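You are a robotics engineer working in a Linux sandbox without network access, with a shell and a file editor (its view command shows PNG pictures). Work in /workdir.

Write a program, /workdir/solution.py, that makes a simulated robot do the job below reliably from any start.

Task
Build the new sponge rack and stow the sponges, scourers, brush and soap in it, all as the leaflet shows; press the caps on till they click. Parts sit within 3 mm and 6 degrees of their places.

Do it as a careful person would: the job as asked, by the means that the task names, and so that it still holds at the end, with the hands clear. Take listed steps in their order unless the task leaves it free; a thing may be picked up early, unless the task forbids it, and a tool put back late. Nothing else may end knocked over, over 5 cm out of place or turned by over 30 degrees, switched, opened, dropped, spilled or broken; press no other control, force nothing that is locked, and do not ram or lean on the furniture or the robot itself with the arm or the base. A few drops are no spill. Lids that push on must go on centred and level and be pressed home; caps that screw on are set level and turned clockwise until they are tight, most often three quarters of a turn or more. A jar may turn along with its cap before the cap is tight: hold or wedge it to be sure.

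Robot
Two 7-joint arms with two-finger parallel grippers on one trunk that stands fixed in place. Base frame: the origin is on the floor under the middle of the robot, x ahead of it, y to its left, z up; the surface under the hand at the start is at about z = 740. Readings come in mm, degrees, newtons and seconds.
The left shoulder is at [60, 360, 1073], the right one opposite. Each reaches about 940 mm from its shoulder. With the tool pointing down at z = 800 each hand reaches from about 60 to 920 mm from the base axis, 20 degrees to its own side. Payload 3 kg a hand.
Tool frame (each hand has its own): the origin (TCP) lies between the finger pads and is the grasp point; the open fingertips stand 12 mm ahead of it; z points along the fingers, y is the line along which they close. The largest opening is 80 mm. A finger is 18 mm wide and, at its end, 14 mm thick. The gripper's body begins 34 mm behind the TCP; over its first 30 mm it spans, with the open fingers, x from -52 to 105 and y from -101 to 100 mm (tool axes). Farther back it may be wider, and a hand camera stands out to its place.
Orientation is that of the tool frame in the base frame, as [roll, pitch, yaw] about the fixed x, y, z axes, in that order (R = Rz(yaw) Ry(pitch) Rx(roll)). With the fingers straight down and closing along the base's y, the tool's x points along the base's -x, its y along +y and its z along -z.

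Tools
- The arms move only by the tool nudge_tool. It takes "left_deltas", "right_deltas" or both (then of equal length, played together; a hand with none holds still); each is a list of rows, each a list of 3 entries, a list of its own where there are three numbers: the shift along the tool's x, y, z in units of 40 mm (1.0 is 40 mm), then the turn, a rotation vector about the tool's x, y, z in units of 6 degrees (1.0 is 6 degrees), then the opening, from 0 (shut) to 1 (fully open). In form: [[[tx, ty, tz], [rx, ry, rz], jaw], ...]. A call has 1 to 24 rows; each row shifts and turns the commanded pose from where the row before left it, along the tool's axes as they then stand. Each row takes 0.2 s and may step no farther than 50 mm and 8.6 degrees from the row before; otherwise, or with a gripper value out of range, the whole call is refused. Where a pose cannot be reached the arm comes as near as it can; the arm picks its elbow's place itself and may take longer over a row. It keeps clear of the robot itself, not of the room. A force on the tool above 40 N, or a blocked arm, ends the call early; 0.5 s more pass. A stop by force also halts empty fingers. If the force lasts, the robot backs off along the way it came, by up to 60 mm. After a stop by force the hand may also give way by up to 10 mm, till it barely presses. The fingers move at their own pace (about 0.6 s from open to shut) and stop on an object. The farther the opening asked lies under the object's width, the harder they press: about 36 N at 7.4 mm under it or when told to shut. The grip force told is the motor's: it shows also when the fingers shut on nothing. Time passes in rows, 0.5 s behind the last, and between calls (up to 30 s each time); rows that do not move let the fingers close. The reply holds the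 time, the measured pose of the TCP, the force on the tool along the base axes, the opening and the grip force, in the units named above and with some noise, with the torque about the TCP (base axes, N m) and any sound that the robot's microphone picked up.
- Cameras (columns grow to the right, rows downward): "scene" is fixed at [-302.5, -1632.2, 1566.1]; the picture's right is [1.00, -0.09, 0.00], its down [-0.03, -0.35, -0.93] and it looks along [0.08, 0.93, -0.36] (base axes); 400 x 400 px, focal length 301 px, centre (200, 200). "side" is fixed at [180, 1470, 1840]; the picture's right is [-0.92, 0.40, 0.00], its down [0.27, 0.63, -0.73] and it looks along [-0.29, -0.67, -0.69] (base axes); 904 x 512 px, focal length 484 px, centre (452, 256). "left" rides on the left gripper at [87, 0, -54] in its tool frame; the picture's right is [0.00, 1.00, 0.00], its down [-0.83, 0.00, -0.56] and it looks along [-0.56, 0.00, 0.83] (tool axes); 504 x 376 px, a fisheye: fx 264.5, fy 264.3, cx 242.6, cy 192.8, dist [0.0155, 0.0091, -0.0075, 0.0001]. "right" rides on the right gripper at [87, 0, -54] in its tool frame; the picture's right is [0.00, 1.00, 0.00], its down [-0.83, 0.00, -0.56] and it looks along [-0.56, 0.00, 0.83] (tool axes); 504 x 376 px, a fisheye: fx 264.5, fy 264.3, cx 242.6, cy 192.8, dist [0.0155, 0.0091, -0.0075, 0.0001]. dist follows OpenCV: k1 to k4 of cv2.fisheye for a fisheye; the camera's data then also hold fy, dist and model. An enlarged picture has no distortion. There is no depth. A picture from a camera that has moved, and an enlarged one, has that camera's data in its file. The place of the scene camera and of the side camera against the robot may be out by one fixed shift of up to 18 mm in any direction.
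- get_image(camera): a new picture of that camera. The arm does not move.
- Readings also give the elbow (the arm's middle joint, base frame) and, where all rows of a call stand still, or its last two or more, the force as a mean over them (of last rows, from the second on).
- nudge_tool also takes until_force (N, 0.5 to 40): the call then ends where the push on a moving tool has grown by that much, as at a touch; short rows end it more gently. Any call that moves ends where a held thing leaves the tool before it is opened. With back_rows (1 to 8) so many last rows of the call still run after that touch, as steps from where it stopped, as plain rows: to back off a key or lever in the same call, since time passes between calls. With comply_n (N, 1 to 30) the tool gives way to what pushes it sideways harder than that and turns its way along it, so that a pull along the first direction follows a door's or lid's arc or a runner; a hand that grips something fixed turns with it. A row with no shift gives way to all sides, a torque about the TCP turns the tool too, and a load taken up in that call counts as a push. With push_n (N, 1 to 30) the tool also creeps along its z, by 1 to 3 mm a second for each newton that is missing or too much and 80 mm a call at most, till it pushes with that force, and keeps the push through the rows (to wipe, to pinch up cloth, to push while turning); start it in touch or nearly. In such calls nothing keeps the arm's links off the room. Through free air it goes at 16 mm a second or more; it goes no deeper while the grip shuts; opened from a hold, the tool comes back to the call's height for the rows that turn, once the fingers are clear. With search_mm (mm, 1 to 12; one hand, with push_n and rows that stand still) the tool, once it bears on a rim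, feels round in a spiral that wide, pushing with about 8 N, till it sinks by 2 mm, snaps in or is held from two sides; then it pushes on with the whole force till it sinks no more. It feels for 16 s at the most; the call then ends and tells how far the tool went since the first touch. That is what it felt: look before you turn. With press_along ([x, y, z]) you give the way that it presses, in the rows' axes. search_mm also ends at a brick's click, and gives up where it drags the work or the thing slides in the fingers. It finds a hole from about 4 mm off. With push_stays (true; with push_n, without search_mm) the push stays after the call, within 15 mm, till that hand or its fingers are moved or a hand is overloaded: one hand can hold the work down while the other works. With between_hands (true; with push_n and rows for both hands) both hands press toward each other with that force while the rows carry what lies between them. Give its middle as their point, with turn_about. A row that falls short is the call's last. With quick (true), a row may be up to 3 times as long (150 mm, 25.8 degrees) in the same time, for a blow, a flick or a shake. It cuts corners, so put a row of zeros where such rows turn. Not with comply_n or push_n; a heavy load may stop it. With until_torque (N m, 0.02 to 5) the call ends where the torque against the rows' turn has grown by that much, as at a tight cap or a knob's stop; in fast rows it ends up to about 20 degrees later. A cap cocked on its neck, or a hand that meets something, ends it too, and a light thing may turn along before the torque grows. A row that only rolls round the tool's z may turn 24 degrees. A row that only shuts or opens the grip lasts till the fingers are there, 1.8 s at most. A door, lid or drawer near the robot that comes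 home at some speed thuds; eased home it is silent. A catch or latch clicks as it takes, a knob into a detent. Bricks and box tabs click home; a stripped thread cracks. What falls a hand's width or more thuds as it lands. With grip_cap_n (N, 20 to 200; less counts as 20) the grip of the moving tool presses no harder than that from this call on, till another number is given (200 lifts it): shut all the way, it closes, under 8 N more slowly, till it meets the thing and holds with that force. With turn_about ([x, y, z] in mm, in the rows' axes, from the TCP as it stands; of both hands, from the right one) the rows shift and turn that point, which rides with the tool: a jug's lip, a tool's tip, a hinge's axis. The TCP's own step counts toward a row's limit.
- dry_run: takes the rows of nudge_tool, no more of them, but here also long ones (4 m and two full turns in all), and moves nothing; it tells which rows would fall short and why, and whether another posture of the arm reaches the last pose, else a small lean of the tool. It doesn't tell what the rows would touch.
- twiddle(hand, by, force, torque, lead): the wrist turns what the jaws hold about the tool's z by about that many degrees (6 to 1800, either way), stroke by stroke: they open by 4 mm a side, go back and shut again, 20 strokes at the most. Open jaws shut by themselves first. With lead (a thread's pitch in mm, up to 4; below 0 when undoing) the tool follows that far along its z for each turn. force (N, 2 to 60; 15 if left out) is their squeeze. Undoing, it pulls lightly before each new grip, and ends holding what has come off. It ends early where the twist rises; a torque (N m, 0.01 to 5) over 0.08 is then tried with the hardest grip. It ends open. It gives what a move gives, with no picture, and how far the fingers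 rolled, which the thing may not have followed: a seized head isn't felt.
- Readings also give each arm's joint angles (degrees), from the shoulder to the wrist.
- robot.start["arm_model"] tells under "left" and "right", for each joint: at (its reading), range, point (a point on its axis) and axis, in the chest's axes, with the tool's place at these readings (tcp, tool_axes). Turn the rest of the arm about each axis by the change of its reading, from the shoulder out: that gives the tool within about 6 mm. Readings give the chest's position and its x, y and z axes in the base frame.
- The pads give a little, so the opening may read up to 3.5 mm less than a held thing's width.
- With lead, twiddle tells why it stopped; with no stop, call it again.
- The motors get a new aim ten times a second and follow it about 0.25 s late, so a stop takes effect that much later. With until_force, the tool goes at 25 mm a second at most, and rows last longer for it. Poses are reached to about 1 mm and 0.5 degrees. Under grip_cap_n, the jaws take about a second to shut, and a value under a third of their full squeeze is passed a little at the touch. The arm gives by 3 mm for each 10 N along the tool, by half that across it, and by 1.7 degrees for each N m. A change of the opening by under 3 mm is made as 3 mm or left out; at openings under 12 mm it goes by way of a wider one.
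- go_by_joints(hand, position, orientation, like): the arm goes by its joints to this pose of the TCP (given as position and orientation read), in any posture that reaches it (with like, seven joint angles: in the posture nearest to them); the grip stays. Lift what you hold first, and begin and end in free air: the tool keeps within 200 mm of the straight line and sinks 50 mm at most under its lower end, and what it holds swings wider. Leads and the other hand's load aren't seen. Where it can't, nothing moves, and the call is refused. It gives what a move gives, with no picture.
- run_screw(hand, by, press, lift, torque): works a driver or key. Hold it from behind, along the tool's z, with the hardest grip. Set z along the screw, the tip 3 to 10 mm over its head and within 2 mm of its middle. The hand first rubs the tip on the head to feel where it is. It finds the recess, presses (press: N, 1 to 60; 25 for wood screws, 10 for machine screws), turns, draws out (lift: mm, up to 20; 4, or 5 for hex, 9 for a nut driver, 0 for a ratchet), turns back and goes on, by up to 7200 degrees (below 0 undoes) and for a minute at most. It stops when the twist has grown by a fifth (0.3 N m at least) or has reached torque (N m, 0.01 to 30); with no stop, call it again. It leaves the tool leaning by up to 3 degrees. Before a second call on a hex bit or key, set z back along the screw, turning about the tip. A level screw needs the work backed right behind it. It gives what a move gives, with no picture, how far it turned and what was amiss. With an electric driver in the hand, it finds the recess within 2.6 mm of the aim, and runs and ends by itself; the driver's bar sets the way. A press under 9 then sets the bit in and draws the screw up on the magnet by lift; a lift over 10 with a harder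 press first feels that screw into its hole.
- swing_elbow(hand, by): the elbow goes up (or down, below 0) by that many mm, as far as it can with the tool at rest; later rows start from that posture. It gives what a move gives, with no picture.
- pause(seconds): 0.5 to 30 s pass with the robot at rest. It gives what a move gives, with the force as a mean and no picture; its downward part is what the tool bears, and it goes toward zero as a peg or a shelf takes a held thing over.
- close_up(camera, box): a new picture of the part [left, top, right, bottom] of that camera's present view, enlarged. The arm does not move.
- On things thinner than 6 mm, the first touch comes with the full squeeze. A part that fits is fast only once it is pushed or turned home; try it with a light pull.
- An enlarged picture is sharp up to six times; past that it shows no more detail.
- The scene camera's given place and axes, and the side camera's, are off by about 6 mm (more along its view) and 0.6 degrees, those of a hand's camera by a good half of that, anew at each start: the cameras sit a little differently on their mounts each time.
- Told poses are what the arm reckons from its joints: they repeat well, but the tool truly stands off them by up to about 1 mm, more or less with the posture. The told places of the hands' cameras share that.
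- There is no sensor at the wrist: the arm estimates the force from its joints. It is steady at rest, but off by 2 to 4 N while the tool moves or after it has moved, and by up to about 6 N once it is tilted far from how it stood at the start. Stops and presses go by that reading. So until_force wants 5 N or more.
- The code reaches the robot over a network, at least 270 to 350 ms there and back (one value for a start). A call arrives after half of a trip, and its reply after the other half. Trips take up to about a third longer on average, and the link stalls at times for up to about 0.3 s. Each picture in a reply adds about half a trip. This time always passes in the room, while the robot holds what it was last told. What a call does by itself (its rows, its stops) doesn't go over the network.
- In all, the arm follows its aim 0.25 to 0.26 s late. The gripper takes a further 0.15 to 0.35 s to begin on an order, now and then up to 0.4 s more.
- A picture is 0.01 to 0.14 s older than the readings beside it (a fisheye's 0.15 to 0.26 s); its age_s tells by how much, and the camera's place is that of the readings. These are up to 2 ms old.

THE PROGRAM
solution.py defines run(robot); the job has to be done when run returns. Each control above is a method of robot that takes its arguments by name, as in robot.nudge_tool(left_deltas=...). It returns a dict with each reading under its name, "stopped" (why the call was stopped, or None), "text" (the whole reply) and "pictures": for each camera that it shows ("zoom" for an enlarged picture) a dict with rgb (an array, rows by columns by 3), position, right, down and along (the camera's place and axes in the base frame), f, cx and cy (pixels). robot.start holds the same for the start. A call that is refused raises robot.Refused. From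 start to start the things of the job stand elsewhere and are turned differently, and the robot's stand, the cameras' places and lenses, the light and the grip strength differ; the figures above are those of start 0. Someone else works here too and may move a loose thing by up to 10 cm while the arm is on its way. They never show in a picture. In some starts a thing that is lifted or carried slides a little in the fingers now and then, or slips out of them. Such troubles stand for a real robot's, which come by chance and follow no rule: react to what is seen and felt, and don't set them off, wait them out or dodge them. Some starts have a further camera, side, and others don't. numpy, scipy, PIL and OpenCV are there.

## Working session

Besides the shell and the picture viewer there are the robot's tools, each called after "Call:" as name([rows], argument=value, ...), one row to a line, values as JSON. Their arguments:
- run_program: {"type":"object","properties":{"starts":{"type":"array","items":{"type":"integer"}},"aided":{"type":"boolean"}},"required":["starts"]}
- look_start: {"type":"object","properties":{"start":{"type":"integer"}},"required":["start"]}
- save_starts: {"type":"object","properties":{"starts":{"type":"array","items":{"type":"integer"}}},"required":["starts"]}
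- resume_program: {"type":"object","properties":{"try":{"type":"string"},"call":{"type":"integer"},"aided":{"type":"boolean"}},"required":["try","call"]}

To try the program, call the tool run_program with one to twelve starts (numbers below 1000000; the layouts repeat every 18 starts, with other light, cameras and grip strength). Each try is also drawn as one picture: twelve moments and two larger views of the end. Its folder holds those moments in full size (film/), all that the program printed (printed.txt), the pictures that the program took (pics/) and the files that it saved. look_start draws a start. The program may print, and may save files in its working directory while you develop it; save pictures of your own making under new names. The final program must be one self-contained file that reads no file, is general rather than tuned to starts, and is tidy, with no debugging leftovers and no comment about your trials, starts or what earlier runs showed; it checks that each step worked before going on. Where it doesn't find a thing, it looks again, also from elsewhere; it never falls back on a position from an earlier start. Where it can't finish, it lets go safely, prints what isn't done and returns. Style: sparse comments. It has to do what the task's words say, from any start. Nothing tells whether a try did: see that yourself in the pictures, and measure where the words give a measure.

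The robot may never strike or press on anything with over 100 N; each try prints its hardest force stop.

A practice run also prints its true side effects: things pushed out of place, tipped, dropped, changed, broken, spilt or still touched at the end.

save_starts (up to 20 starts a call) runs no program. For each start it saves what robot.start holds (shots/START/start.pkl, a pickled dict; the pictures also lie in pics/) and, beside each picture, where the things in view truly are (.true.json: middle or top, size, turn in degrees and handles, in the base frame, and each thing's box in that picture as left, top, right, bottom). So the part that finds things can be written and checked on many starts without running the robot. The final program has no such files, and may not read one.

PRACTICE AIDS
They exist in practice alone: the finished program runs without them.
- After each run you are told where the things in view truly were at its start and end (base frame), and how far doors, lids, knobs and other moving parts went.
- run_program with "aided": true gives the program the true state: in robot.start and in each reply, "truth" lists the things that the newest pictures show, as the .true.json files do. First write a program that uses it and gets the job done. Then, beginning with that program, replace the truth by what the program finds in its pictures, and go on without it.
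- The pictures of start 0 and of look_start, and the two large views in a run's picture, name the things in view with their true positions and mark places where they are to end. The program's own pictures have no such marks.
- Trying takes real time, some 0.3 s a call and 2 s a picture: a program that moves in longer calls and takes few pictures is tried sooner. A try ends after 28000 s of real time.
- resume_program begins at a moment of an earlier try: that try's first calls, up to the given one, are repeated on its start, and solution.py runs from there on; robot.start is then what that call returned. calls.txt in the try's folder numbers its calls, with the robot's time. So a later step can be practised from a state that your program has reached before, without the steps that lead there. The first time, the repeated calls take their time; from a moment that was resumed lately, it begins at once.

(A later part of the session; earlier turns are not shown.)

```bash
cd /workdir && cat src/e_scene.py
```

```text
# ---------------------------------------------------------------- what lies where

@dataclass(eq=False)
class Thing:
    kind: Kind
    pose: np.ndarray = None
    placed: bool = False

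    @property
    def centre(self):
        return apply(self.pose, self.kind.middle)

    def holds(self, point):
        local = apply(inverse(self.pose), point)
        return (local > self.kind.low - [0, 0, 12]).all() and (local < self.kind.high).all()

    def outline(self, margin=0.0):
        kind = self.kind
        return apply(self.pose, kind.hull + margin * unit(kind.hull - kind.middle))


class Scene:
    """Knows where the things are, and moves the hands' cameras to find out."""

    def __init__(self, robot):
        self.left, self.right = self.arms = Arm(robot, 'left'), Arm(robot, 'right')
        self.base, self.leaflet = Thing(BASE), Thing(LEAFLET)
        self.stock = [Thing(kind) for kind in STOCK]
        self.floor = TABLE + 130
        self.mats, self.fixed = [], []
        self.active = None

    def known(self, *but):
        return [t for t in (self.base, self.leaflet, *self.stock) if t.pose is not None and t not in but]

    def space(self, *but):
        return Space([apply(t.pose, t.kind.cloud) for t in self.known(*but)] + self.fixed, self.floor)

    def travel(self, arm, goal, space=None, load=None):
        route = (space or self.space()).route(arm, arm.aim, arm.joints, goal, arm.width, load)
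        if not route:
            raise Trouble(f'no clear way for the {arm.side} arm')
        arm.go(*route[0])

    def park(self, arm):
        goal = tool_down((340, arm.sign * 600, 1100), arm.sign * 40)
        if gap(arm.aim, goal)[0] > 1:
            self.travel(arm, goal)

    def other(self, arm):
        return self.left if arm is self.right else self.right

    def use(self, arm):
        """One arm works at a time, the other waits at its side."""
        if arm is not self.active:
            self.park(self.other(arm))
            self.active = arm

    def viewpoint(self, arm, points, before=(), but=(), distance=None, steepness=62, facing=None):
        """Takes the camera to where it sees the points well, from another side than the views before."""
        self.use(arm)
        space, others = self.space(), self.space(*but).points
        centre = (points.min(0) + points.max(0)) / 2
        size = norm(points - centre).max()
        distance = distance or 150 + 1.25 * size
        probes = points[np.linspace(0, len(points) - 1, 24).astype(int)]
        others = others[(norm(others - centre) < distance) & (others[:, 2] > max(points[:, 2].min(), MAT) + 2)]
        options = []
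        for yaw, lean, above, further in itertools.product(range(-180, 180, 30), (0, -12, -24, 15), (8, 20), (1, 1.35, 1.7)):
            tool = tool_down((0, 0, 0), yaw, lean)
            sight = (tool @ CAMERA @ turn(X, above))[:3, 2]
            tool[:3, 3] = centre - sight * distance * further - (tool @ CAMERA)[:3, 3]
            local = apply(inverse(tool @ CAMERA), probes)
            down = np.degrees(np.arctan2(local[:, 1], local[:, 2]))
            far, twisted = gap(arm.aim, tool)
            cost = far / 25 + twisted / 8 + abs(90 - angle(sight, -Z) - steepness) + 50 * (further - 1)
            cost += 100 * np.mean((down < -37) | (down > 17)) + (0 if facing is None else abs(wrap(yaw - facing)))
            cost += sum(2.5 * max(0, 38 - angle(sight, centre - view.eye)) for view in before)
            options.append((cost + 150 * covered(probes, apply(tool, CAMERA[:3, 3]), others), tool))
        for _, tool in sorted(options, key=lambda option: option[0]):
            if space.room(tool, arm.width) > 14 and arm.posture(tool) is not None:
                route = space.route(arm, arm.aim, arm.joints, tool, arm.width)
                if route:
                    arm.go(*route[0])
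                    return
        raise Trouble(f'the {arm.side} camera finds no place to look from')

    def nearest(self, point):
        """The arm that is handier for the point, the working one if it will do."""
        return min(self.arms, key=lambda arm: norm(point - arm.shoulder) - 150 * (arm is self.active))

    def overview(self, x, y, steepness=90, facing=0, arm=None):
        square = box((-200, 0, 200), (-200, 0, 200), (0,)) + [x, y, MAT]
        arm = arm or self.nearest(square.mean(0))
        self.viewpoint(arm, square, (), self.known(), 460, steepness, facing)
        return arm.look(square, 50, sharp=True)

    def survey(self, aside=0):
        """Wide views of the whole worktop, from above and aslant."""
        views = []
        for arm, ys in (self.right, (-330, -150, 30)), (self.left, (690, 510, 330, 150)):
            for y in ys:
                views.append(self.overview(490 + aside, y, 90, aside, arm))
            for y in ys[-1] + arm.sign * np.array([40, 260]):
                views.append(self.overview(660 - aside, y, 58, aside, arm))
        return views

    def calibrate(self, arm, sights, spread, reach):
        """Finds how the camera sits on the hand. The first six numbers move it about the pads."""
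        start, pads = arm.mount.copy(), shift(*inverse(CAMERA)[:3, 3])

        def change(v):
            return about(pads, varied(np.eye(4), v[:6]))

        def as_seen(view, pose):
            return lambda v: about(view.told, inverse(change(v))) @ pose(v)

        v, share = adjust([(shape, view, as_seen(view, pose), slack) for shape, view, pose, slack in sights],
                          spread, reach, 0.4, 10)
        arm.mount[:] = change(v) @ start
        return v, share

    def calibrate_near(self, arm):
        self.viewpoint(arm, box((470, 570), arm.sign * 400 + np.array([-50, 50]), (MAT,)), distance=460, steepness=90, facing=0)
        sights = []
        for opening in 24, OPEN:
            arm.grip(opening)
            shape = pads_shape(arm.width)
            view = arm.look(apply(arm.pose, shape.points), 14, hide_fingers=False)
            sights.append((shape, view, lambda v, tool=view.told @ inverse(CAMERA): tool, 0.08))
        return self.calibrate(arm, sights, [4, 4, 6, 0.3, 0.3, 0.3], 6.0)[1]

    def calibrate_far(self, arm):
        base, views = self.base.pose, []
        for x, half, distance in (0, 150, None), (0, 150, None), (-105, 45, 200), (105, 45, 200):
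            points = apply(base, box((x - half, x + half), (-55, 55), (7, 27)))
            self.viewpoint(arm, points, views, [self.base], distance)
            views.append(arm.look(points, 15))
        sights = [(BASE.shape, view, lambda v: varied(base, v[6:]), 0.7) for view in views]
        v, share = self.calibrate(arm, sights, [0, 0, 0, 0.6, 0.6, 0.2, 6, 6, 1, 0, 0, 1.5], 6.0)
        self.base.pose = varied(base, v[6:])
        return share

    def take_stock(self):
        for arm in self.arms:
            self.calibrate_near(arm)
        views = self.survey()
        for thing in self.base, self.leaflet:
            region = WORKTOP if thing is self.base else self.base.centre[:2] + [[60, -150], [260, 150]]
            lies = [flat(0, 0, TABLE, yaw) for yaw in range(-123, -56, 3)]
            found = self.candidates(thing, views, region, lies)
            if not found:
                views += self.survey(-60)
                found = self.candidates(thing, views, region, lies)
            if not found:
                raise Trouble(f'the {thing.kind.name} is not to be found')
            thing.pose = found[0]
        for arm in self.right, self.left:
            self.calibrate_far(arm)
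        close = {thing: self.find(thing, views) for thing in self.stock}
        for thing in self.stock:
            if thing.pose is None:
                close[thing] = self.search(thing)
        self.sort_baskets(close)
        self.map_ground(views)
        self.floor = TABLE

    def sort_baskets(self, views):
        """Of the two baskets, the brush basket is the one with three dividers."""
        lower, upper = (next(t for t in self.stock if t.kind is kind) for kind in (SPONGE_BASKET, BRUSH_BASKET))
        dividers = BRUSH_BASKET.shape.only(slice(-4, None))
        shares = [fit(dividers, t.pose, views[t], t.pose, [0.3] * 3 + [0.1] * 3, 1.5, 0.5, 0.3)[1] for t in (lower, upper)]
        if shares[0] > shares[1]:
            lower.pose, upper.pose = upper.pose, lower.pose

    def map_ground(self, views):
        """Finds the mats, which are bluer than the table, and the collars that the posts stand in."""
        cells = grid(WORKTOP, MAT)
        total, count = np.zeros((2, *cells.shape[:2]))
        for arm in self.arms:
            plans = []
            for view in (v.without(t.outline(3) for t in self.known()) for v in views if v.mount is arm.mount):
                pixels = view.project(cells)
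                r, _, b = np.float32(sample(cv2.blur(view.rgb, (3, 3)), pixels)).transpose(2, 0, 1)
                warmth = contrast(r, b)
                plans.append(np.where(view.shows(pixels) & (abs(warmth) < 0.25), warmth, np.nan))
            between_both = np.nanpercentile(plans, (12, 70)).mean()
            total += np.nansum(np.array(plans) < between_both, 0)
            count += np.isfinite(plans).sum(0)
        patches, _ = ndimage.label(ndimage.binary_opening(total > 0.5 * count, iterations=2))
        standing = np.array([t.centre[:2] for t in self.stock if t.outline()[:, 2].min() > MAT - 3])
        for k in np.flatnonzero(np.bincount(patches.ravel())[1:] > 1500) + 1:
            middle, sides, yaw = cv2.minAreaRect(np.float32(cells[patches == k][:, :2]))
            pose, half = flat(*middle, MAT, yaw), np.array(sides) / 2
            if (abs(apply(inverse(pose), np.pad(standing, ((0, 0), (0, 1))))[:, :2]) < half).all(1).any():
                self.mats.append((pose, half))
                self.fixed.append(apply(pose, box(*(np.linspace(-h, h, int(h / 2.5)) for h in half), (0,))))
        for thing in self.stock:
            if thing.kind in (SHORT_POST, TALL_POST) and tilt(thing.pose) < 20:
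                self.fixed.append(apply(thing.pose, ring(12.5, 12, 24)))

    def candidates(self, thing, views, region, lies, bare=()):
        """Poses that the views speak for, best first. Other things are left out of the views, but for the bare ones."""
        kind = thing.kind
        hidden = self.known(thing, *bare)
        views = [view.without(t.outline(4) for t in hidden) for view in views]
        loose = [8, 8, 1, 0, 0, 3] if kind in (BASE, LEAFLET) else [8, 8, 5] + [kind.turn_for(12)] * 3
        found = []
        for guess, score in scan(kind.sketch, lies, views, region, 7):
            pose, share = fit(kind.shape, guess, views, shift(*apply(guess, kind.middle)), loose, 9, max(kind.rough, 0.9), 1.0)
            found.append((share * np.sqrt(score), share, pose))
        poses, taken = [], [t.centre for t in self.known(thing)]
        for _, share, pose in sorted(found, key=lambda option: -option[0]):
            centre = apply(pose, kind.middle)
            apart = all(norm(centre - other) > 10 for other in taken) and not any(t.holds(centre) for t in hidden)
            if apart and share > 0.6 * kind.good:
                poses.append(pose)
                taken.append(centre)
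        return poses

    def find(self, thing, views, region=WORKTOP, anywhere=False):
        """Tries the likeliest places in the views from close by. Gives the close views of the one that holds."""
        kind = thing.kind
        bare = [t for t in self.known(thing) if t.kind in (BASE, PAN, SPONGE_BASKET, BRUSH_BASKET)] if anywhere else []
        levels = [TABLE + 7] + [t.pose[2, 3] + 3 for t in bare if t.placed and t.kind.airy]
        fallen = [False, True] if kind.rolls or (anywhere and kind.falls) else [False]
        for ways in [fallen] if kind in (CAP, SOAP) else [[way] for way in fallen]:
            lies = [lie for level in levels for way in ways for lie in kind.lies(level, way)]
            for pose in self.candidates(thing, views, region, lies, bare)[:3]:
                thing.pose = pose
                close = self.measure(thing)
                if close:
                    return close
        thing.pose = None

    def search(self, thing):
        """Looks for a thing round where it last was, then all over the worktop, then from elsewhere."""
        floor, self.floor = self.floor, TABLE + 130
        last = None if thing.pose is None else thing.centre
        thing.pose, thing.placed = None, False
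        try:
            for aside in None, 0, -60, 60:
                if aside is not None:
                    views, region = self.survey(aside), WORKTOP
                elif last is not None:
                    views, region = [self.overview(*last[:2], *how) for how in ((90, None), (60, None))], last[:2] + [[-170], [170]]
                else:
                    continue
                close = self.find(thing, views, region) or self.find(thing, views, region, anywhere=True)
                if close:
                    return close
            raise Trouble(f'the {thing.kind.name} is not to be found')
        finally:
            self.floor = floor

    def unblocked(self, thing, views):
        """The views without what solid things in front of this one cover."""
        solid = [t for t in self.known(thing, self.base, self.leaflet) if not t.kind.airy and norm(t.centre - thing.centre) < 250]
        return [view.without(t.outline(1) for t in solid if t.centre[2] > thing.centre[2] + 2
                             or norm(t.centre - view.eye) < norm(thing.centre - view.eye) - thing.kind.size) for view in views]

    def refine(self, thing, views, reach=7.0, doubt=False):
        """The thing's pose as the views show it, and how well it fits."""
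        kind, views = thing.kind, self.unblocked(thing, views)
        centre = shift(*thing.centre)
        loose = kind.turn_for(reach)
        guesses = [thing.pose] + ([about(centre, change) @ thing.pose for change in kind.doubts(thing.pose)] if doubt else [])
        pose, share = max((fit(kind.shape, guess, views, centre, [reach] * 3 + [loose] * 3, reach, kind.rough) for guess in guesses),
                          key=lambda found: found[1])
        rest = 90 * round(tilt(pose) / 90)
        askew = abs(tilt(pose) - rest) / np.degrees(kind.rough / kind.size)
        if askew < 8:
            centre = shift(*apply(pose, kind.middle))
            level = about(centre, turn(unit(np.cross(Z, pose[:3, 2])), rest - tilt(pose))) @ pose
            level = fit(kind.shape, level, views, centre, [2, 2, 2, 0, 0, loose], 4 * kind.rough, kind.rough)
            if askew < 2 or level[1] > 0.9 * share:
                return level
        return pose, share

    def inspect(self, thing, arm=None):
        """Two close views of the thing, from different sides."""
        arm = arm or self.nearest(thing.centre)
        points, views = thing.outline(), []
        for _ in range(2):
            try:
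                self.viewpoint(arm, points, views, [thing])
            except Trouble:
                arm = self.other(arm)
                self.viewpoint(arm, points, views, [thing])
            views.append(arm.look(points, 12))
        return views

    def measure(self, thing, arm=None):
        """Fixes the thing's pose from close by. Gives the views, or None if it is not there."""
        for _ in range(3):
            views, before = self.inspect(thing, arm), thing.centre
            pose, share = self.refine(thing, views, doubt=not thing.placed)
            if share < thing.kind.good * (0.7 if thing.placed else 1):
                return None
            thing.pose = pose
            if norm(thing.centre - before) < 12:
                return views

    def locate(self, thing, arm=None):
        return (thing.pose is not None and self.measure(thing, arm)) or self.search(thing)


def covered(probes, eye, cloud):
    """The share of the probes that the cloud hides from the eye."""
    rays, reach = unit(probes - eye), norm(probes - eye)
    along = (cloud - eye) @ rays.T
    aside = ((cloud - eye) ** 2).sum(1)[:, None] - along ** 2
    return np.mean(np.minimum(((aside < 9) & (along < reach - 6)).sum(0), 3)) / 3
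```

```bash
cd /workdir && cat src/b_vision.py
```

```text
# ---------------------------------------------------------------- pictures and edge fitting

def contrast(a, b, floor=-1.0):
    return np.maximum((a - b) / (a + b + 20), floor)


CUES = {
    'dark': lambda r, g, b: -0.4 * np.log(r + g + b + 60),
    'light': lambda r, g, b: 0.6 * np.log(r + g + b + 60),
    'edge': lambda r, g, b: 0.5 * np.log(np.dstack([r, g, b]) + 20),
    'red': lambda r, g, b: contrast(r, np.maximum(g, b), 0.17),
    'green': lambda r, g, b: contrast(g, np.maximum(r, b), 0.08),
    'blue': lambda r, g, b: contrast(b, np.maximum(r, g), 0.11),
    'yellow': lambda r, g, b: contrast(np.minimum(r, g), b, 0.2),
    'teal': lambda r, g, b: contrast(np.minimum(g, b), r, 0.17),
    'wood': lambda r, g, b: contrast(r, b, 0.13),
}


class View:
    """An enlarged (pinhole) picture of a hand's camera; mount is that camera's calibration."""

    def __init__(self, picture, mount, distance):
        self.rgb = picture['rgb']
        self.f = picture['f']
        self.centre = np.array([picture['cx'], picture['cy']]) - 0.5
        axes = Rotation.from_matrix(np.column_stack([picture[k] for k in ('right', 'down', 'along')]))
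        self.told = frame(axes.as_matrix(), picture['position'])
        self.mount = mount
        self.detail = self.f / distance
        self.cues = {}
        self.free = np.ones(self.rgb.shape[:2], np.uint8)

    @property
    def pose(self):
        return self.told @ self.mount

    @property
    def eye(self):
        return self.pose[:3, 3]

    def project(self, points):
        local = apply(inverse(self.pose), points)
        return local[..., :2] / np.maximum(local[..., 2:], 1.0) * self.f + self.centre

    def on_plane(self, pixels, z):
        pixels = np.asarray(pixels, float)
        rays = np.concatenate([(pixels - self.centre) / self.f, np.ones_like(pixels[..., :1])], -1)
        rays = rays @ self.pose[:3, :3].T
        return self.eye + rays * (z - self.eye[2]) / np.minimum(rays[..., 2:], -1e-3)

    def scale(self, points):
        """Pixels to the millimetre."""
        return self.f / np.maximum((points - self.eye) @ self.pose[:3, 2], 20)

    def sharpen(self, parts):
        """Doubles the detail with enlarged parts of the same view."""
        self.rgb = cv2.resize(self.rgb, None, fx=2, fy=2)
        self.free = cv2.resize(self.free, None, fx=2, fy=2)
        self.f, self.centre, self.detail = 2 * self.f, 2 * self.centre + 0.5, 2 * self.detail
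        total, weights = 8 * np.float32(self.rgb), np.full((*self.free.shape, 1), 8.0)
        for part in parts:
            corners = box((0, part.rgb.shape[1] - 1), (0, part.rgb.shape[0] - 1), (0,))[:, :2]
            rays = np.column_stack([(corners - part.centre) / part.f, np.ones(4)]) * 500
            warp = cv2.getPerspectiveTransform(np.float32(corners), np.float32(self.project(apply(part.pose, rays))))
            inner = ndimage.distance_transform_cdt(np.pad(part.free[1:-1, 1:-1], 1)).astype(np.float32)
            rgb, weight = (cv2.warpPerspective(image, warp, self.free.shape[::-1]) for image in (part.rgb, inner))
            gain = self.rgb[weight > 1].mean(0) / (rgb[weight > 1].mean(0) + 1e-3)
            total += rgb * gain * weight[..., None]
            weights += weight[..., None]
        self.rgb = np.uint8(np.clip(total / weights + 0.5, 0, 255))

    def hide(self, corners):
        """Leaves out what a convex body covers."""
        hull = cv2.convexHull(np.clip(self.project(corners), -9000, 9000).astype(np.int32))
        cv2.fillConvexPoly(self.free, hull, 0)

    def without(self, bodies):
        other = copy.copy(self)
        other.free = self.free.copy()
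        for corners in bodies:
            other.hide(corners)
        return other

    def shows(self, pixels):
        return sample(self.free, pixels, cv2.INTER_NEAREST) > 0

    def cue(self, name):
        if name not in self.cues:
            rgb = self.rgb.astype(np.float32)
            if name in TEXTURES:
                self.cues[name] = TEXTURES[name](np.log(rgb.sum(2) + 60), self.detail)
            else:
                self.cues[name] = CUES[name](*cv2.GaussianBlur(rgb, (0, 0), 0.7 + 0.08 * self.detail).transpose(2, 0, 1))
        return self.cues[name]


def grain(light, scale):
    """Fine texture that runs every way, as on wire wool."""
    fine = cv2.GaussianBlur(light, (0, 0), 0.4 + 0.15 * scale)
    gx, gy = (cv2.Scharr(fine, cv2.CV_32F, *d) / 32 for d in ((1, 0), (0, 1)))
    xx, yy, xy = (cv2.GaussianBlur(m, (0, 0), 1 + 0.7 * scale) for m in (gx * gx, gy * gy, gx * gy))
    return np.sqrt(np.maximum((xx + yy) / 2 - np.hypot((xx - yy) / 2, xy), 0)) * (3 + 2 * scale)


def mesh(light, scale):
    """Texture that fills an area, as a basket's wires do."""
    fine = cv2.GaussianBlur(light, (0, 0), 0.5 + 0.2 * scale) - cv2.GaussianBlur(light, (0, 0), 0.5 + 2 * scale)
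    energy = cv2.resize(cv2.GaussianBlur(fine ** 2, (0, 0), 3 * scale), None, fx=0.5 / scale, fy=0.5 / scale)
    wide, narrow = (cv2.getStructuringElement(cv2.MORPH_ELLIPSE, (n, n)) for n in (19, 13))
    return cv2.resize(0.2 * np.log(4e-4 + cv2.dilate(cv2.erode(energy, wide), narrow)), light.shape[::-1])


TEXTURES = {'grain': grain, 'mesh': mesh}


def sample(image, pixels, how=cv2.INTER_LINEAR, border=cv2.BORDER_CONSTANT):
    spots = np.asarray(pixels, np.float32).reshape(-1, 2)
    padded = np.zeros((len(spots) // 1024 + 1, 1024, 2), np.float32)
    padded.reshape(-1, 2)[:len(spots)] = spots
    values = cv2.remap(image, padded, None, how, borderMode=border)
    return values.reshape(-1, *image.shape[2:])[:len(spots)].reshape(np.shape(pixels)[:-1] + image.shape[2:])


class Shape:
    """What of a thing makes edges: convex bodies, wires, and rims that show from the side they face."""

    def __init__(self):
        self.points = np.zeros((0, 3))
        self.parts = []

    def add(self, kind, points, cue='edge', facing=None):
        self.parts.append((len(self.points) + np.arange(len(points)), kind, cue, facing))
        self.points = np.vstack([self.points, points])
        return self

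    def body(self, points, cue='edge'):
        return self.add('body', points, cue)

    def rim(self, points, facing=None, cue='edge'):
        return self.add('rim', points, cue, facing)

    def wire(self, a, b, radius, cue='light'):
        ends = np.vstack([ring(radius, z, 8) for z in (0, norm(np.subtract(b, a)))])
        return self.add('wire', apply(shift(*a) @ swing(Z, np.subtract(b, a)), ends), cue)

    def only(self, parts):
        other = Shape()
        for ids, *rest in self.parts[parts]:
            other.add(rest[0], self.points[ids], *rest[1:])
        return other

    def squeezed(self, axis, factor):
        other = copy.copy(self)
        other.points = self.points - np.outer(self.points @ axis, axis) * (1 - factor)
        return other

    def cloud(self, step=4.0):
        """Points all over the thing."""
        spots = []
        for ids, kind, _, _ in self.parts:
            corners = self.points[ids]
            if kind == 'rim':
                faces = np.stack([corners[:-1], corners[1:], corners[1:]], 1)
            else:
                faces = corners[ConvexHull(corners, qhull_options='QJ').simplices]
            for face in faces:
                t = np.linspace(0, 1, int(norm(face - np.roll(face, 1, 0)).max() / step * 1.5) + 2)
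                u, v = (k.ravel() for k in np.meshgrid(t, t))
                spots.append((np.column_stack([u, v, 1 - u - v]) @ face)[u + v <= 1.001])
        spots = np.vstack(spots)
        spots = spots[np.argsort(-norm(spots - spots.mean(0)))]
        return spots[np.unique(np.floor(spots / step), axis=0, return_index=True)[1]]

    def edges(self, view, pose, spacing, masked=True):
        """Spots on the visible edges, as (vertex, vertex, share), their cues and their outward normals."""
        pixels = view.project(apply(pose, self.points))
        eye = apply(inverse(pose), view.eye)
        hulls = {k: ids[cv2.convexHull(np.float32(pixels[ids]), clockwise=True, returnPoints=False)[:, 0]]
                 for k, (ids, kind, _, _) in enumerate(self.parts) if kind != 'rim'}
        bodies = {k: norm(self.points[ids].mean(0) - eye) for k, (ids, kind, _, _) in enumerate(self.parts) if kind == 'body'}
        found = []
        for k, (ids, kind, cue, facing) in enumerate(self.parts):
            if cue is None or (facing is not None and unit(eye - self.points[ids[0]]) @ facing < 0.15):
                continue
            line = ids if kind == 'rim' else np.append(hulls[k], hulls[k][0])
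            steps = np.diff(pixels[line], axis=0)
            length = np.append(0, np.cumsum(norm(steps) + 1e-9))
            at = np.arange(spacing / 2, length[-1], max(spacing, length[-1] / 600))
            i = np.searchsorted(length, at) - 1
            share = (at - length[i]) / (length[i + 1] - length[i])
            spots = pixels[line[i]] + steps[i] * share[:, None]
            keep = view.shows(spots) if masked else np.ones(len(spots), bool)
            for other, distance in bodies.items() if kind == 'body' else ():
                if other != k and (distance < bodies[k] or self.parts[other][2] == cue):
                    keep &= ~inside(pixels[hulls[other]], spots)
            if keep.any():
                found.append((line[i][keep], line[i + 1][keep], share[keep], cue, outward(steps[i])[keep]))
        return found


def outward(steps):
    return unit(steps)[:, ::-1] * [-1, 1]


def inside(hull, spots):
    sides = outward(np.roll(hull, -1, 0) - hull)
    return (spots @ sides.T - (sides * hull).sum(1)).max(1, initial=-1e9) < 1.5


class Match:
    """For spots on a shape's edges, the picture's edge within reach (mm)."""

    def __init__(self, shape, pose, view, reach, spacing=7):
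        self.shape, self.view = shape, view
        found = shape.edges(view, pose, spacing) or [(np.zeros(0, int), np.zeros(0, int), np.zeros(0), 'dark', np.zeros((0, 2)))]
        self.a, self.b, self.share, self.normals = (np.concatenate([part[k] for part in found]) for k in (0, 1, 2, 4))
        cues = np.concatenate([[part[3]] * len(part[0]) for part in found])
        points = self.points(pose)
        spots, self.scale = view.project(points), view.scale(points)
        spans = reach * self.scale[:, None] + 2
        offsets = np.arange(-int(spans.max(initial=2)) - 1, int(spans.max(initial=2)) + 2.0)
        strength = np.zeros((len(spots), len(offsets)))
        for cue in set(cues):
            strength[cues == cue] = self.strength(cue, spots[cues == cue], self.normals[cues == cue], offsets)
        middle = strength[:, 1:-1]
        peaks = middle * (middle >= strength[:, :-2]) * (middle > strength[:, 2:]) * (abs(offsets[1:-1]) <= spans)
        rows, k = np.arange(len(spots)), (np.sqrt(peaks) * np.exp(-(offsets[1:-1] / spans) ** 2)).argmax(1)
        low, top, high = (strength[rows, k + d] for d in range(3))
        offset = offsets[k + 1] + np.clip((high - low) / (4 * top - 2 * low - 2 * high + 1e-9), -0.5, 0.5)
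        self.targets = spots + self.normals * offset[:, None]
        self.weights = np.clip(peaks[rows, k] / 0.035 - 0.15, 0, 1)

    def points(self, pose):
        a, b = self.shape.points[self.a], self.shape.points[self.b]
        return apply(pose, a + (b - a) * (self.share[:, None]))

    def strength(self, cue, spots, normals, offsets):
        along = normals[:, ::-1] * [1, -1]
        grid = spots[:, None] + normals[:, None] * np.arange(offsets[0] - 1, offsets[-1] + 2)[:, None]
        profile = sum(sample(self.view.cue(cue), grid + along[:, None] * k, border=cv2.BORDER_REPLICATE)
                      for k in (-3, -1.5, 0, 1.5, 3)) / 5
        fall = profile[:, :-2] - profile[:, 2:]
        return (norm(fall) / 1.7 if cue == 'edge' else np.maximum(fall, 0)) * self.view.shows(grid[:, 1:-1])

    def misfits(self, pose):
        return ((self.view.project(self.points(pose)) - self.targets) * self.normals).sum(1) / self.scale


def adjust(sights, spread, reach, finest, rounds=6):
    """Finds the numbers that draw shapes onto the pictures' edges; spread says how large each is likely to be.

    A sight is (shape, view, the shape's pose as a function of the numbers, the view's own likely offset).
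    Gives the numbers and the share of the edges that agree, all sides of a shape counting alike.
    """
    free, count = np.flatnonzero(spread), np.count_nonzero(spread)
    prior = np.diag(1 / np.concatenate([np.array(spread)[free], *[(slack, slack, 0.15) for *_, slack in sights]]) ** 2)
    v, own = np.zeros(len(spread)), np.zeros((len(sights), 3))
    for near in np.geomspace(reach, finest, rounds):
        misfits, slopes, weights, votes = [], [], [], []
        for k, (shape, view, place, _) in enumerate(sights):
            offset = shift(*view.pose[:3, :2] @ own[k, :2])
            match = Match(shape, offset @ place(v), view, near)
            misfit = match.misfits(offset @ place(v))
            slope = np.zeros((len(misfit), len(prior)))
            for column, step in enumerate(np.eye(len(v))[free]):
                slope[:, column] = (match.misfits(offset @ place(v + 0.01 * step)) - misfit) / 0.01
            slope[:, count + 3 * k:count + 3 * k + 3] = np.column_stack([match.normals, np.ones(len(misfit))])
            misfits.append(misfit + own[k, 2])
            slopes.append(slope)
            weights.append(match.weights)
            votes.append(evenly(match.normals))
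        r, jacobian, weight, vote = map(np.concatenate, (misfits, slopes, weights, votes))
        step = np.zeros(len(prior))
        for _ in range(6):
            weighted = jacobian.T * weight / (1 + (2 * (r + jacobian @ step) / near) ** 2) ** 1.5 / (0.4 + near) ** 2
            step = -np.linalg.solve(weighted @ jacobian + prior, weighted @ r + prior @ np.append(v[free], own))
        v[free] += step[:count]
        own += step[count:].reshape(-1, 3)
    return v, (weight * (abs(r + jacobian @ step) < finest)) @ vote / max(vote.sum(), 2.5)


def evenly(normals):
    """Weights by which a long straight edge counts for little more than a short one."""
    ways = np.round(heading(normals.T) / 45).astype(int) % 8
    return 1 / (np.bincount(ways, minlength=8)[ways] + 4)


def fit(shape, pose, views, centre, spread, reach=4.0, finest=0.5, slack=0.5):
    """Moves the pose, about the frame centre, onto the edges. Gives it and the share of its edges that agree."""
    def place(v):
        return varied(centre, v) @ inverse(centre) @ pose

    v, share = adjust([(shape, view, place, slack) for view in views], spread, reach, finest)
    return place(v), share


# ---------------------------------------------------------------- searching the worktop

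CELL = 2.0
WORKTOP = np.array([[220.0, -560.0], [900.0, 900.0]])


def grid(region, z, cell=CELL):
    x, y = np.meshgrid(*(np.arange(a, b, cell) for a, b in np.transpose(region)), indexing='ij')
    return np.dstack([x, y, np.full_like(x, z)])


def edge_maps(view, cue, pixels):
    """For 16 headings, where an edge that faces that way stands out in a plan of the picture."""
    blurred = cv2.GaussianBlur(view.cue(cue), (0, 0), 0.3 * CELL * view.detail)
    plan = sample(blurred, pixels, border=cv2.BORDER_REPLICATE).reshape(*pixels.shape[:2], -1)
    gx, gy = np.gradient(plan, axis=(0, 1))
    seen = view.shows(pixels)
    maps = []
    for t in np.arange(16) * np.pi / 8:
        fall, across = -gx * np.cos(t) - gy * np.sin(t), norm(gx * np.sin(t) - gy * np.cos(t))
        fall = (norm(fall) if cue == 'edge' else fall[..., 0]) - across
        strength = np.clip(fall / (0.08 if cue == 'edge' else 0.05), 0, 1).astype(np.float32) * seen
        strength = cv2.GaussianBlur(cv2.dilate(strength, np.ones((3, 3))), (0, 0), 0.8)
        maps.append(strength - 0.7 * cv2.blur(strength, (21, 21)))
    return np.array(maps)


def scan(shape, lies, views, region, count):
    """The poses in the region, among the given lies, that the views' edges speak for most, with their scores."""
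    cells = grid(region, 0)
    size = np.array(cells.shape[:2])
    scores = np.zeros((len(lies), *size), np.float32)
    heights = np.array([apply(lie, shape.points)[:, 2] for lie in lies])
    levels = np.round((heights.min(1) + heights.max(1)) / 4) * 2
    pad = int(max(norm(apply(lie, shape.points)[:, :2]).max() for lie in lies) / CELL + 0.4 * np.ptp(heights) / CELL) + 8
    for view, level in itertools.product(views, np.unique(levels)):
        seen = view.shows(view.project(cells + level * Z))
        if not seen.any():
            continue
        low, high = np.argwhere(seen).min(0), np.argwhere(seen).max(0) + 1
        pixels = view.project(grid(region[0] + CELL * np.array([low - pad, high + pad - 0.5]), level))
        maps = {cue: edge_maps(view, cue, pixels) for _, _, cue, _ in shape.parts if cue}
        lively = np.max([m.max(0) for cue, m in maps.items() if cue != 'edge' or len(maps) == 1], 0) > 0.5
        lively = cv2.blur(np.float32(lively), (pad, pad))[pad:-pad, pad:-pad] * pad > 1
        chosen = np.flatnonzero(levels == level)
        scores[chosen] -= 0.15 * seen
        tile = int(np.clip(14 * (view.eye[2] - level) / (np.ptp(heights[chosen[0]]) + 1), 40, 200) / CELL)
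        for corner in itertools.product(*map(range, low, high, (tile, tile))):
            (i, j), (m, n) = corner - low, np.minimum(tile, high - corner)
            if not lively[i:i + m, j:j + n].any():
                continue
            middle = cells[corner[0] + m // 2, corner[1] + n // 2]
            for k in chosen:
                marks = template(shape, shift(*middle) @ lies[k], view, level, middle, pad)
                scores[k, corner[0]:corner[0] + m, corner[1]:corner[1] + n] += sum(
                    weight * maps[cue][way, i + di:i + di + m, j + dj:j + dj + n] for weight, cue, way, di, dj in marks)
    best = scores.max(0)
    found, apart = [], max(7, pad // 5)
    while len(found) < count and best.max() > 0.08:
        i, j = np.unravel_index(best.argmax(), size)
        found.append((shift(*cells[i, j]) @ lies[scores[:, i, j].argmax()], best[i, j]))
        best[max(i - apart, 0):i + apart + 1, max(j - apart, 0):j + apart + 1] = 0
    return found


def template(shape, pose, view, level, origin, pad):
    """The shape's edges in a plan at that level, as (weight, cue, heading, cell, cell)."""
    pixels = view.project(apply(pose, shape.points))
    found = shape.edges(view, pose, np.ptp(pixels, axis=0).sum() / 24 + 1, masked=False)
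    if not found:
        return []
    a, b, share, normals = (np.concatenate([part[k] for part in found]) for k in (0, 1, 2, 4))
    spots = pixels[a] + (pixels[b] - pixels[a]) * share[:, None]
    at = view.on_plane(spots, level)
    out = view.on_plane(spots + normals, level) - at
    along = unit(view.on_plane(spots + normals[:, ::-1] * [1, -1], level) - at)
    out -= along * (out * along).sum(1, keepdims=True)
    places = np.clip(np.round((at - origin)[:, :2] / CELL).astype(int) + pad, 0, 2 * pad)
    weights = evenly(normals)
    cues = [part[3] for part in found for _ in part[0]]
    return list(zip((weights / weights.sum()).tolist(), cues, np.round(heading(out.T) / 22.5).astype(int) % 16, *places.T))
```

```bash
cd /workdir && cat ex/log.py ex/e5.py ex/restore.py dev.py sub.py; ls runs; ls runs/016_start0 | head -50
```

```text
import pickle, time, traceback
from PIL import Image
LOG=open('log.txt','w'); SHOTS=[]; CLOCK=[0,0]
def log(*a): print(f'[{CLOCK[0]} {CLOCK[1]:.0f}s]',*a,file=LOG,flush=True)
def show(p): return np.round([*p[:3,3],heading(p[:3,0]),angle(p[:3,2],Z)],1).tolist()
def pack(v):
    d=dict(v.__dict__); d['cues']={}; d['rgb']=cv2.imencode('.png',v.rgb)[1]; d['free']=cv2.imencode('.png',v.free)[1]; return d
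def draw(view,items,label='',spacing=4):
    im=np.clip(255*(view.rgb/230.)**0.8,0,255).astype(np.uint8)
    for shape,pose in items:
        P=apply(pose,shape.points)
        for a,b,s,cue,n in shape.edges(view,pose,spacing):
            for u in view.project(P[a]+(P[b]-P[a])*s[:,None]): im[int(np.clip(round(u[1]),0,im.shape[0]-1)),int(np.clip(round(u[0]),0,im.shape[1]-1))]=(255,0,60)
    cv2.putText(im,label,(3,14),0,.5,(255,255,0)); return im
def snap(views,kind,pose,label,guess=None):
    n=len(SHOTS); SHOTS.append(label)
    Image.fromarray(np.hstack([draw(v,[(kind.shape,pose)],f'{n} {label}') for v in views])).save(f'f{n:03d}.jpg',quality=88)
    pickle.dump((kind.name,pose,guess,[pack(v) for v in views]),open(f'f{n:03d}.pkl','wb'))
    return n
def wrap_method(cls,name,after=None,before=None):
    old=getattr(cls,name)
    def new(*a,**k):
        if before: before(*a,**k)
        t=time.process_time()
        try: r=old(*a,**k)
        except Trouble as e:
            if not getattr(e,'told',0): log('TROUBLE in',name,e); e.told=1
            raise
        if after: after(r,time.process_time()-t,*a,**k)
        return r
    setattr(cls,name,new)
class Spy:
    def __init__(s,robot): s.r=robot; s.start=robot.start; s.Refused=robot.Refused
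    def __getattr__(s,n):
        def f(**k):
            r=getattr(s.r,n)(**k); CLOCK[0]+=1; CLOCK[1]=r.get('time_s',CLOCK[1])
            side='left' if 'left_deltas' in k else 'right'
            extra={a:b for a,b in r.items() if not a.startswith(('left','right','chest')) and 'times;' not in a and 'stopped in' not in a and a not in('text','pictures','truth','time_s','stopped','taken')}
            if r.get('stopped') or extra: log('  ',side,str(r['stopped'])[8:80],extra or '',r.get(side+'_position'),r.get(side+'_force'),r.get(side+'_width'))
            return r
        return f
DEPTH=[0]
def inner(*a,**k): DEPTH[0]+=1
def _refine(r,t,s,thing,views,*a,**k):
    DEPTH[0]-=1
    log(' refine',thing.kind.name,show(r[0]),'%.2f'%r[1],np.round(apply(r[0],thing.kind.middle)-thing.centre,1).tolist(),'f%d'%snap(views,thing.kind,r[0],thing.kind.name,thing.pose))
wrap_method(Scene,'refine',_refine,inner)
def _cand(r,t,s,thing,*a,**k):
    DEPTH[0]-=1; log(' cand',thing.kind.name,[show(p) for p in r[:3]],'%.0fs'%t)
wrap_method(Scene,'candidates',_cand,inner)
_fit=fit; FITS=[]
def fit(shape,pose,views,*a,**k):
    r=_fit(shape,pose,views,*a,**k); FITS.append((shape,views,r)); del FITS[:-60]
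    if not DEPTH[0]:
        kind=[k for k in STOCK+[BASE,LEAFLET] if k.shape is shape]
        if not kind: log(' fit other %.2f'%r[1]); return r
        kind=kind[0]
        log(' fit',kind.name,'%.2f'%r[1],np.round(apply(r[0],kind.middle)-apply(pose,kind.middle),1).tolist(),rotvec(r[0]@inverse(pose)).round(1).tolist(),'f%d'%snap(views,kind,r[0],kind.name+' fit',pose))
    return r
_cg=Job.check_grip
def check_grip(s):
    h=s.hold; before=h.way.arm.pose@inverse(h.way.grip); DEPTH[0]+=1; FITS.clear(); kind=h.thing.kind
    try: _cg(s)
    finally:
        DEPTH[0]-=1
        if FITS:
            p=h.thing.pose; sh=[r[1] for _,_,r in FITS if r[0] is p]; k=copy.copy(kind); k.shape=FITS[0][0]
            log(' grip',kind.name,np.round(sh,2),'best %.2f'%max(r[1] for _,_,r in FITS),np.round(apply(p,kind.middle)-apply(before,kind.middle),1).tolist(),rotvec(p@inverse(before)).round(1).tolist(),'f%d'%snap(FITS[0][1],k,p,kind.name+' grip',before))
Job.check_grip=check_grip
def _plan(r,t,s,*a):
    thing,w=r; T=thing.pose@w.grip; P=w.goal@w.grip
    log('plan',thing.kind.name,w.arm.side,'' if w.final else 'DETOUR','slant %.0f->%.0f'%(angle(T[:3,2],-Z),angle(P[:3,2],-Z)),'yaw %.0f->%.0f'%(heading(T[:3,1])-90,heading(P[:3,1])-90),'grip',w.grip[:3,3].round().tolist(),'open',w.opening,'goal',show(w.goal),'%.1fs'%t)
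wrap_method(Job,'plan',_plan)
wrap_method(Job,'pick',lambda r,t,s,thing,w,*a:log('picked width',w.arm.width,w.arm.squeeze))
wrap_method(Job,'release',None,lambda s,arm,*a:log('release',arm.force,'width',arm.width,'thing',show(s.hold.thing.pose) if s.hold else ''))
wrap_method(Job,'recover')
wrap_method(Job,'press',lambda r,t,s,cap:log('PRESSED',cap in s.clicked))
def state(s):
    return dict(things=[(t.pose,t.placed) for t in [s.base,s.leaflet]+s.stock],mats=s.mats,fixed=s.fixed,clicked=[s.stock.index(t) for t in s.clicked],
      slots=[(s.stock.index(l.thing) if l.thing else None,l.tries,l.done) for l in s.slots],active=s.active.side,floor=s.floor,
      arms=[{k:v for k,v in a.__dict__.items() if k not in('robot','reply','lens')} for a in s.arms],lens=[{k:v for k,v in a.lens.items() if k!='rgb'} for a in s.arms],clock=CLOCK[0])
def _adv(s,slot):
    log('== advance',slot.kind.name,slot.tries); pickle.dump(state(s),open('state%d.pkl'%CLOCK[0],'wb'))
wrap_method(Job,'advance',None,_adv)
wrap_method(Scene,'search',None,lambda s,t:log('SEARCH',t.kind.name))
def _sits(r,t,s,slot,*a):
    o,a=miss(slot.kind,slot.thing.pose,slot.goal); log('SITS' if r else 'MISS',slot.kind.name,o.round(1).tolist(),round(a,1))
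wrap_method(Job,'sits',_sits)
wrap_method(Scene,'calibrate',lambda r,t,s,arm,*a:log('cal',arm.side,r[0].round(1).tolist(),'%.2f'%r[1]))
SURVEYS=[]
def _survey(r,t,s,*a):
    pickle.dump(dict(views=[pack(v) for v in r]),open('survey%s.pkl'%(len(SURVEYS) or ''),'wb')); SURVEYS.append(r)
wrap_method(Scene,'survey',_survey)
def _stock(r,t,s):
    pickle.dump(dict(views=[pack(v) for v in SURVEYS[0]],things=[(t.kind.name,t.pose) for t in s.known()],mats=s.mats),open('survey.pkl','wb'))
    log('STOCK',[(t.kind.name,show(t.pose)) for t in s.known()],'mats',[(show(p),h.round().tolist()) for p,h in s.mats],'cpu %.0f'%time.process_time())
wrap_method(Scene,'take_stock',_stock)
def run(robot):
    S=Job(Spy(robot))
    try:
        S.take_stock()
        finish(S)
        log('END cpu %.0f'%time.process_time())
    except Exception as e:
        log('FAILED',traceback.format_exc())
def restore(robot,st):
    S=Job.__new__(Job); S.arms=[Arm.__new__(Arm) for _ in range(2)]; S.left,S.right=S.arms
    for a,d,l in zip(S.arms,st['arms'],st['lens']): a.__dict__.update(d); a.lens=l; a.robot=robot; a.reply={}
    S.base,S.leaflet,S.stock=Thing(BASE),Thing(LEAFLET),[Thing(k) for k in STOCK]
    for t,(p,pl) in zip([S.base,S.leaflet]+S.stock,st['things']): t.pose,t.placed=p,pl
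    S.mats,S.fixed,S.floor=st['mats'],st['fixed'],st['floor']; S.active=getattr(S,st['active']); S.hold=None
    S.clicked={S.stock[k] for k in st['clicked']}; S.steps=leaflet_steps(S.base); S.slots=sum(S.steps,[])
    for l,(k,n,d) in zip(S.slots,st['slots']): l.thing,l.tries,l.done=(None if k is None else S.stock[k]),n,d
    return S
import glob,pickle,json,os,sys,time
for _f in sorted(glob.glob('/workdir/src/[a-y]_*.py')): exec(compile(open(_f).read(),_f,'exec'))
from PIL import Image
np.set_printoptions(suppress=True,linewidth=200)
def load(f): return pickle.load(open(f,'rb'))
def tile(ims,out='v/a.png',cols=4,scale=1):
    ims=[cv2.resize(i,None,fx=scale,fy=scale,interpolation=cv2.INTER_AREA) for i in ims]
    w=max(i.shape[1] for i in ims);h=max(i.shape[0] for i in ims)
    M=np.zeros((h*((len(ims)+cols-1)//cols),w*cols,3),np.uint8)
    for k,i in enumerate(ims): M[(k//cols)*h:(k//cols)*h+i.shape[0],(k%cols)*w:(k%cols)*w+i.shape[1]]=i
    Image.fromarray(M).save(out)
def draw(view,items,label='',spacing=4):
    im=np.clip(255*(view.rgb/230.)**0.8,0,255).astype(np.uint8)
    for shape,pose in items:
        P=apply(pose,shape.points)
        for a,b,s,cue,n in shape.edges(view,pose,spacing):
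            for u in view.project(P[a]+(P[b]-P[a])*s[:,None]): im[int(np.clip(round(u[1]),0,im.shape[0]-1)),int(np.clip(round(u[0]),0,im.shape[1]-1))]=(255,0,60)
    cv2.putText(im,label,(3,14),0,.5,(255,255,0)); return im
def show(p): return np.round([*p[:3,3],heading(p[:3,0]),angle(p[:3,2],Z)],1).tolist()
def truth(s):
    things={}
    for f in glob.glob(f'/workdir/shots/{s}/pics/*.true.json'):
        for t in json.load(open(f))['things']: things[(t['name'],tuple(t['centre']))]=t
    return list(things.values())
def unpack(d):
    v=View.__new__(View); v.__dict__.update(d); v.cues={}
    if v.rgb.ndim<3: v.rgb=cv2.imdecode(v.rgb,1); v.free=cv2.imdecode(v.free,0)
    return v
KINDS={k.name:k for k in STOCK+[BASE,LEAFLET]}
def sub(f,a,b,n=1):
    f='/workdir/'+(f if '/' in f else {'a':'src/a_geom.py','b':'src/b_vision.py','c':'src/c_parts.py','d':'src/d_arm.py','e':'src/e_scene.py','f':'src/f_job.py','g':'src/g_job.py','z':'src/z_run.py'}[f])
    s=open(f).read(); assert s.count(a)>=1,(f,a); open(f,'w').write(s.replace(a,b) if n==0 else s.replace(a,b,n))
002_start0
003_start0
004_start0
005_start0
006_start0
006_start1
006_start10
006_start11
006_start2
006_start3
006_start4
006_start5
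006_start6
006_start7
006_start8
006_start9
007_start0
008_start0
009_start0
009_start13
010_start0
010_start13
011_start0
011_start13
012_start0
013_start0
014_start0
015_start0
016_start0
016_start1
calls.txt
f000.jpg
f000.pkl
f001.jpg
f001.pkl
f002.jpg
f002.pkl
f003.jpg
f003.pkl
f004.jpg
f004.pkl
f005.jpg
f005.pkl
f006.jpg
f006.pkl
f007.jpg
f007.pkl
f008.jpg
f008.pkl
f009.jpg
f009.pkl
f010.jpg
f010.pkl
f011.jpg
f011.pkl
f012.jpg
f012.pkl
f013.jpg
f013.pkl
f014.jpg
f014.pkl
f015.jpg
f015.pkl
f016.jpg
f016.pkl
f017.jpg
f017.pkl
f018.jpg
f018.pkl
f019.jpg
f019.pkl
f020.jpg
f020.pkl
f021.jpg
f021.pkl
f022.jpg
f022.pkl
f023.jpg
f023.pkl
f024.jpg
```

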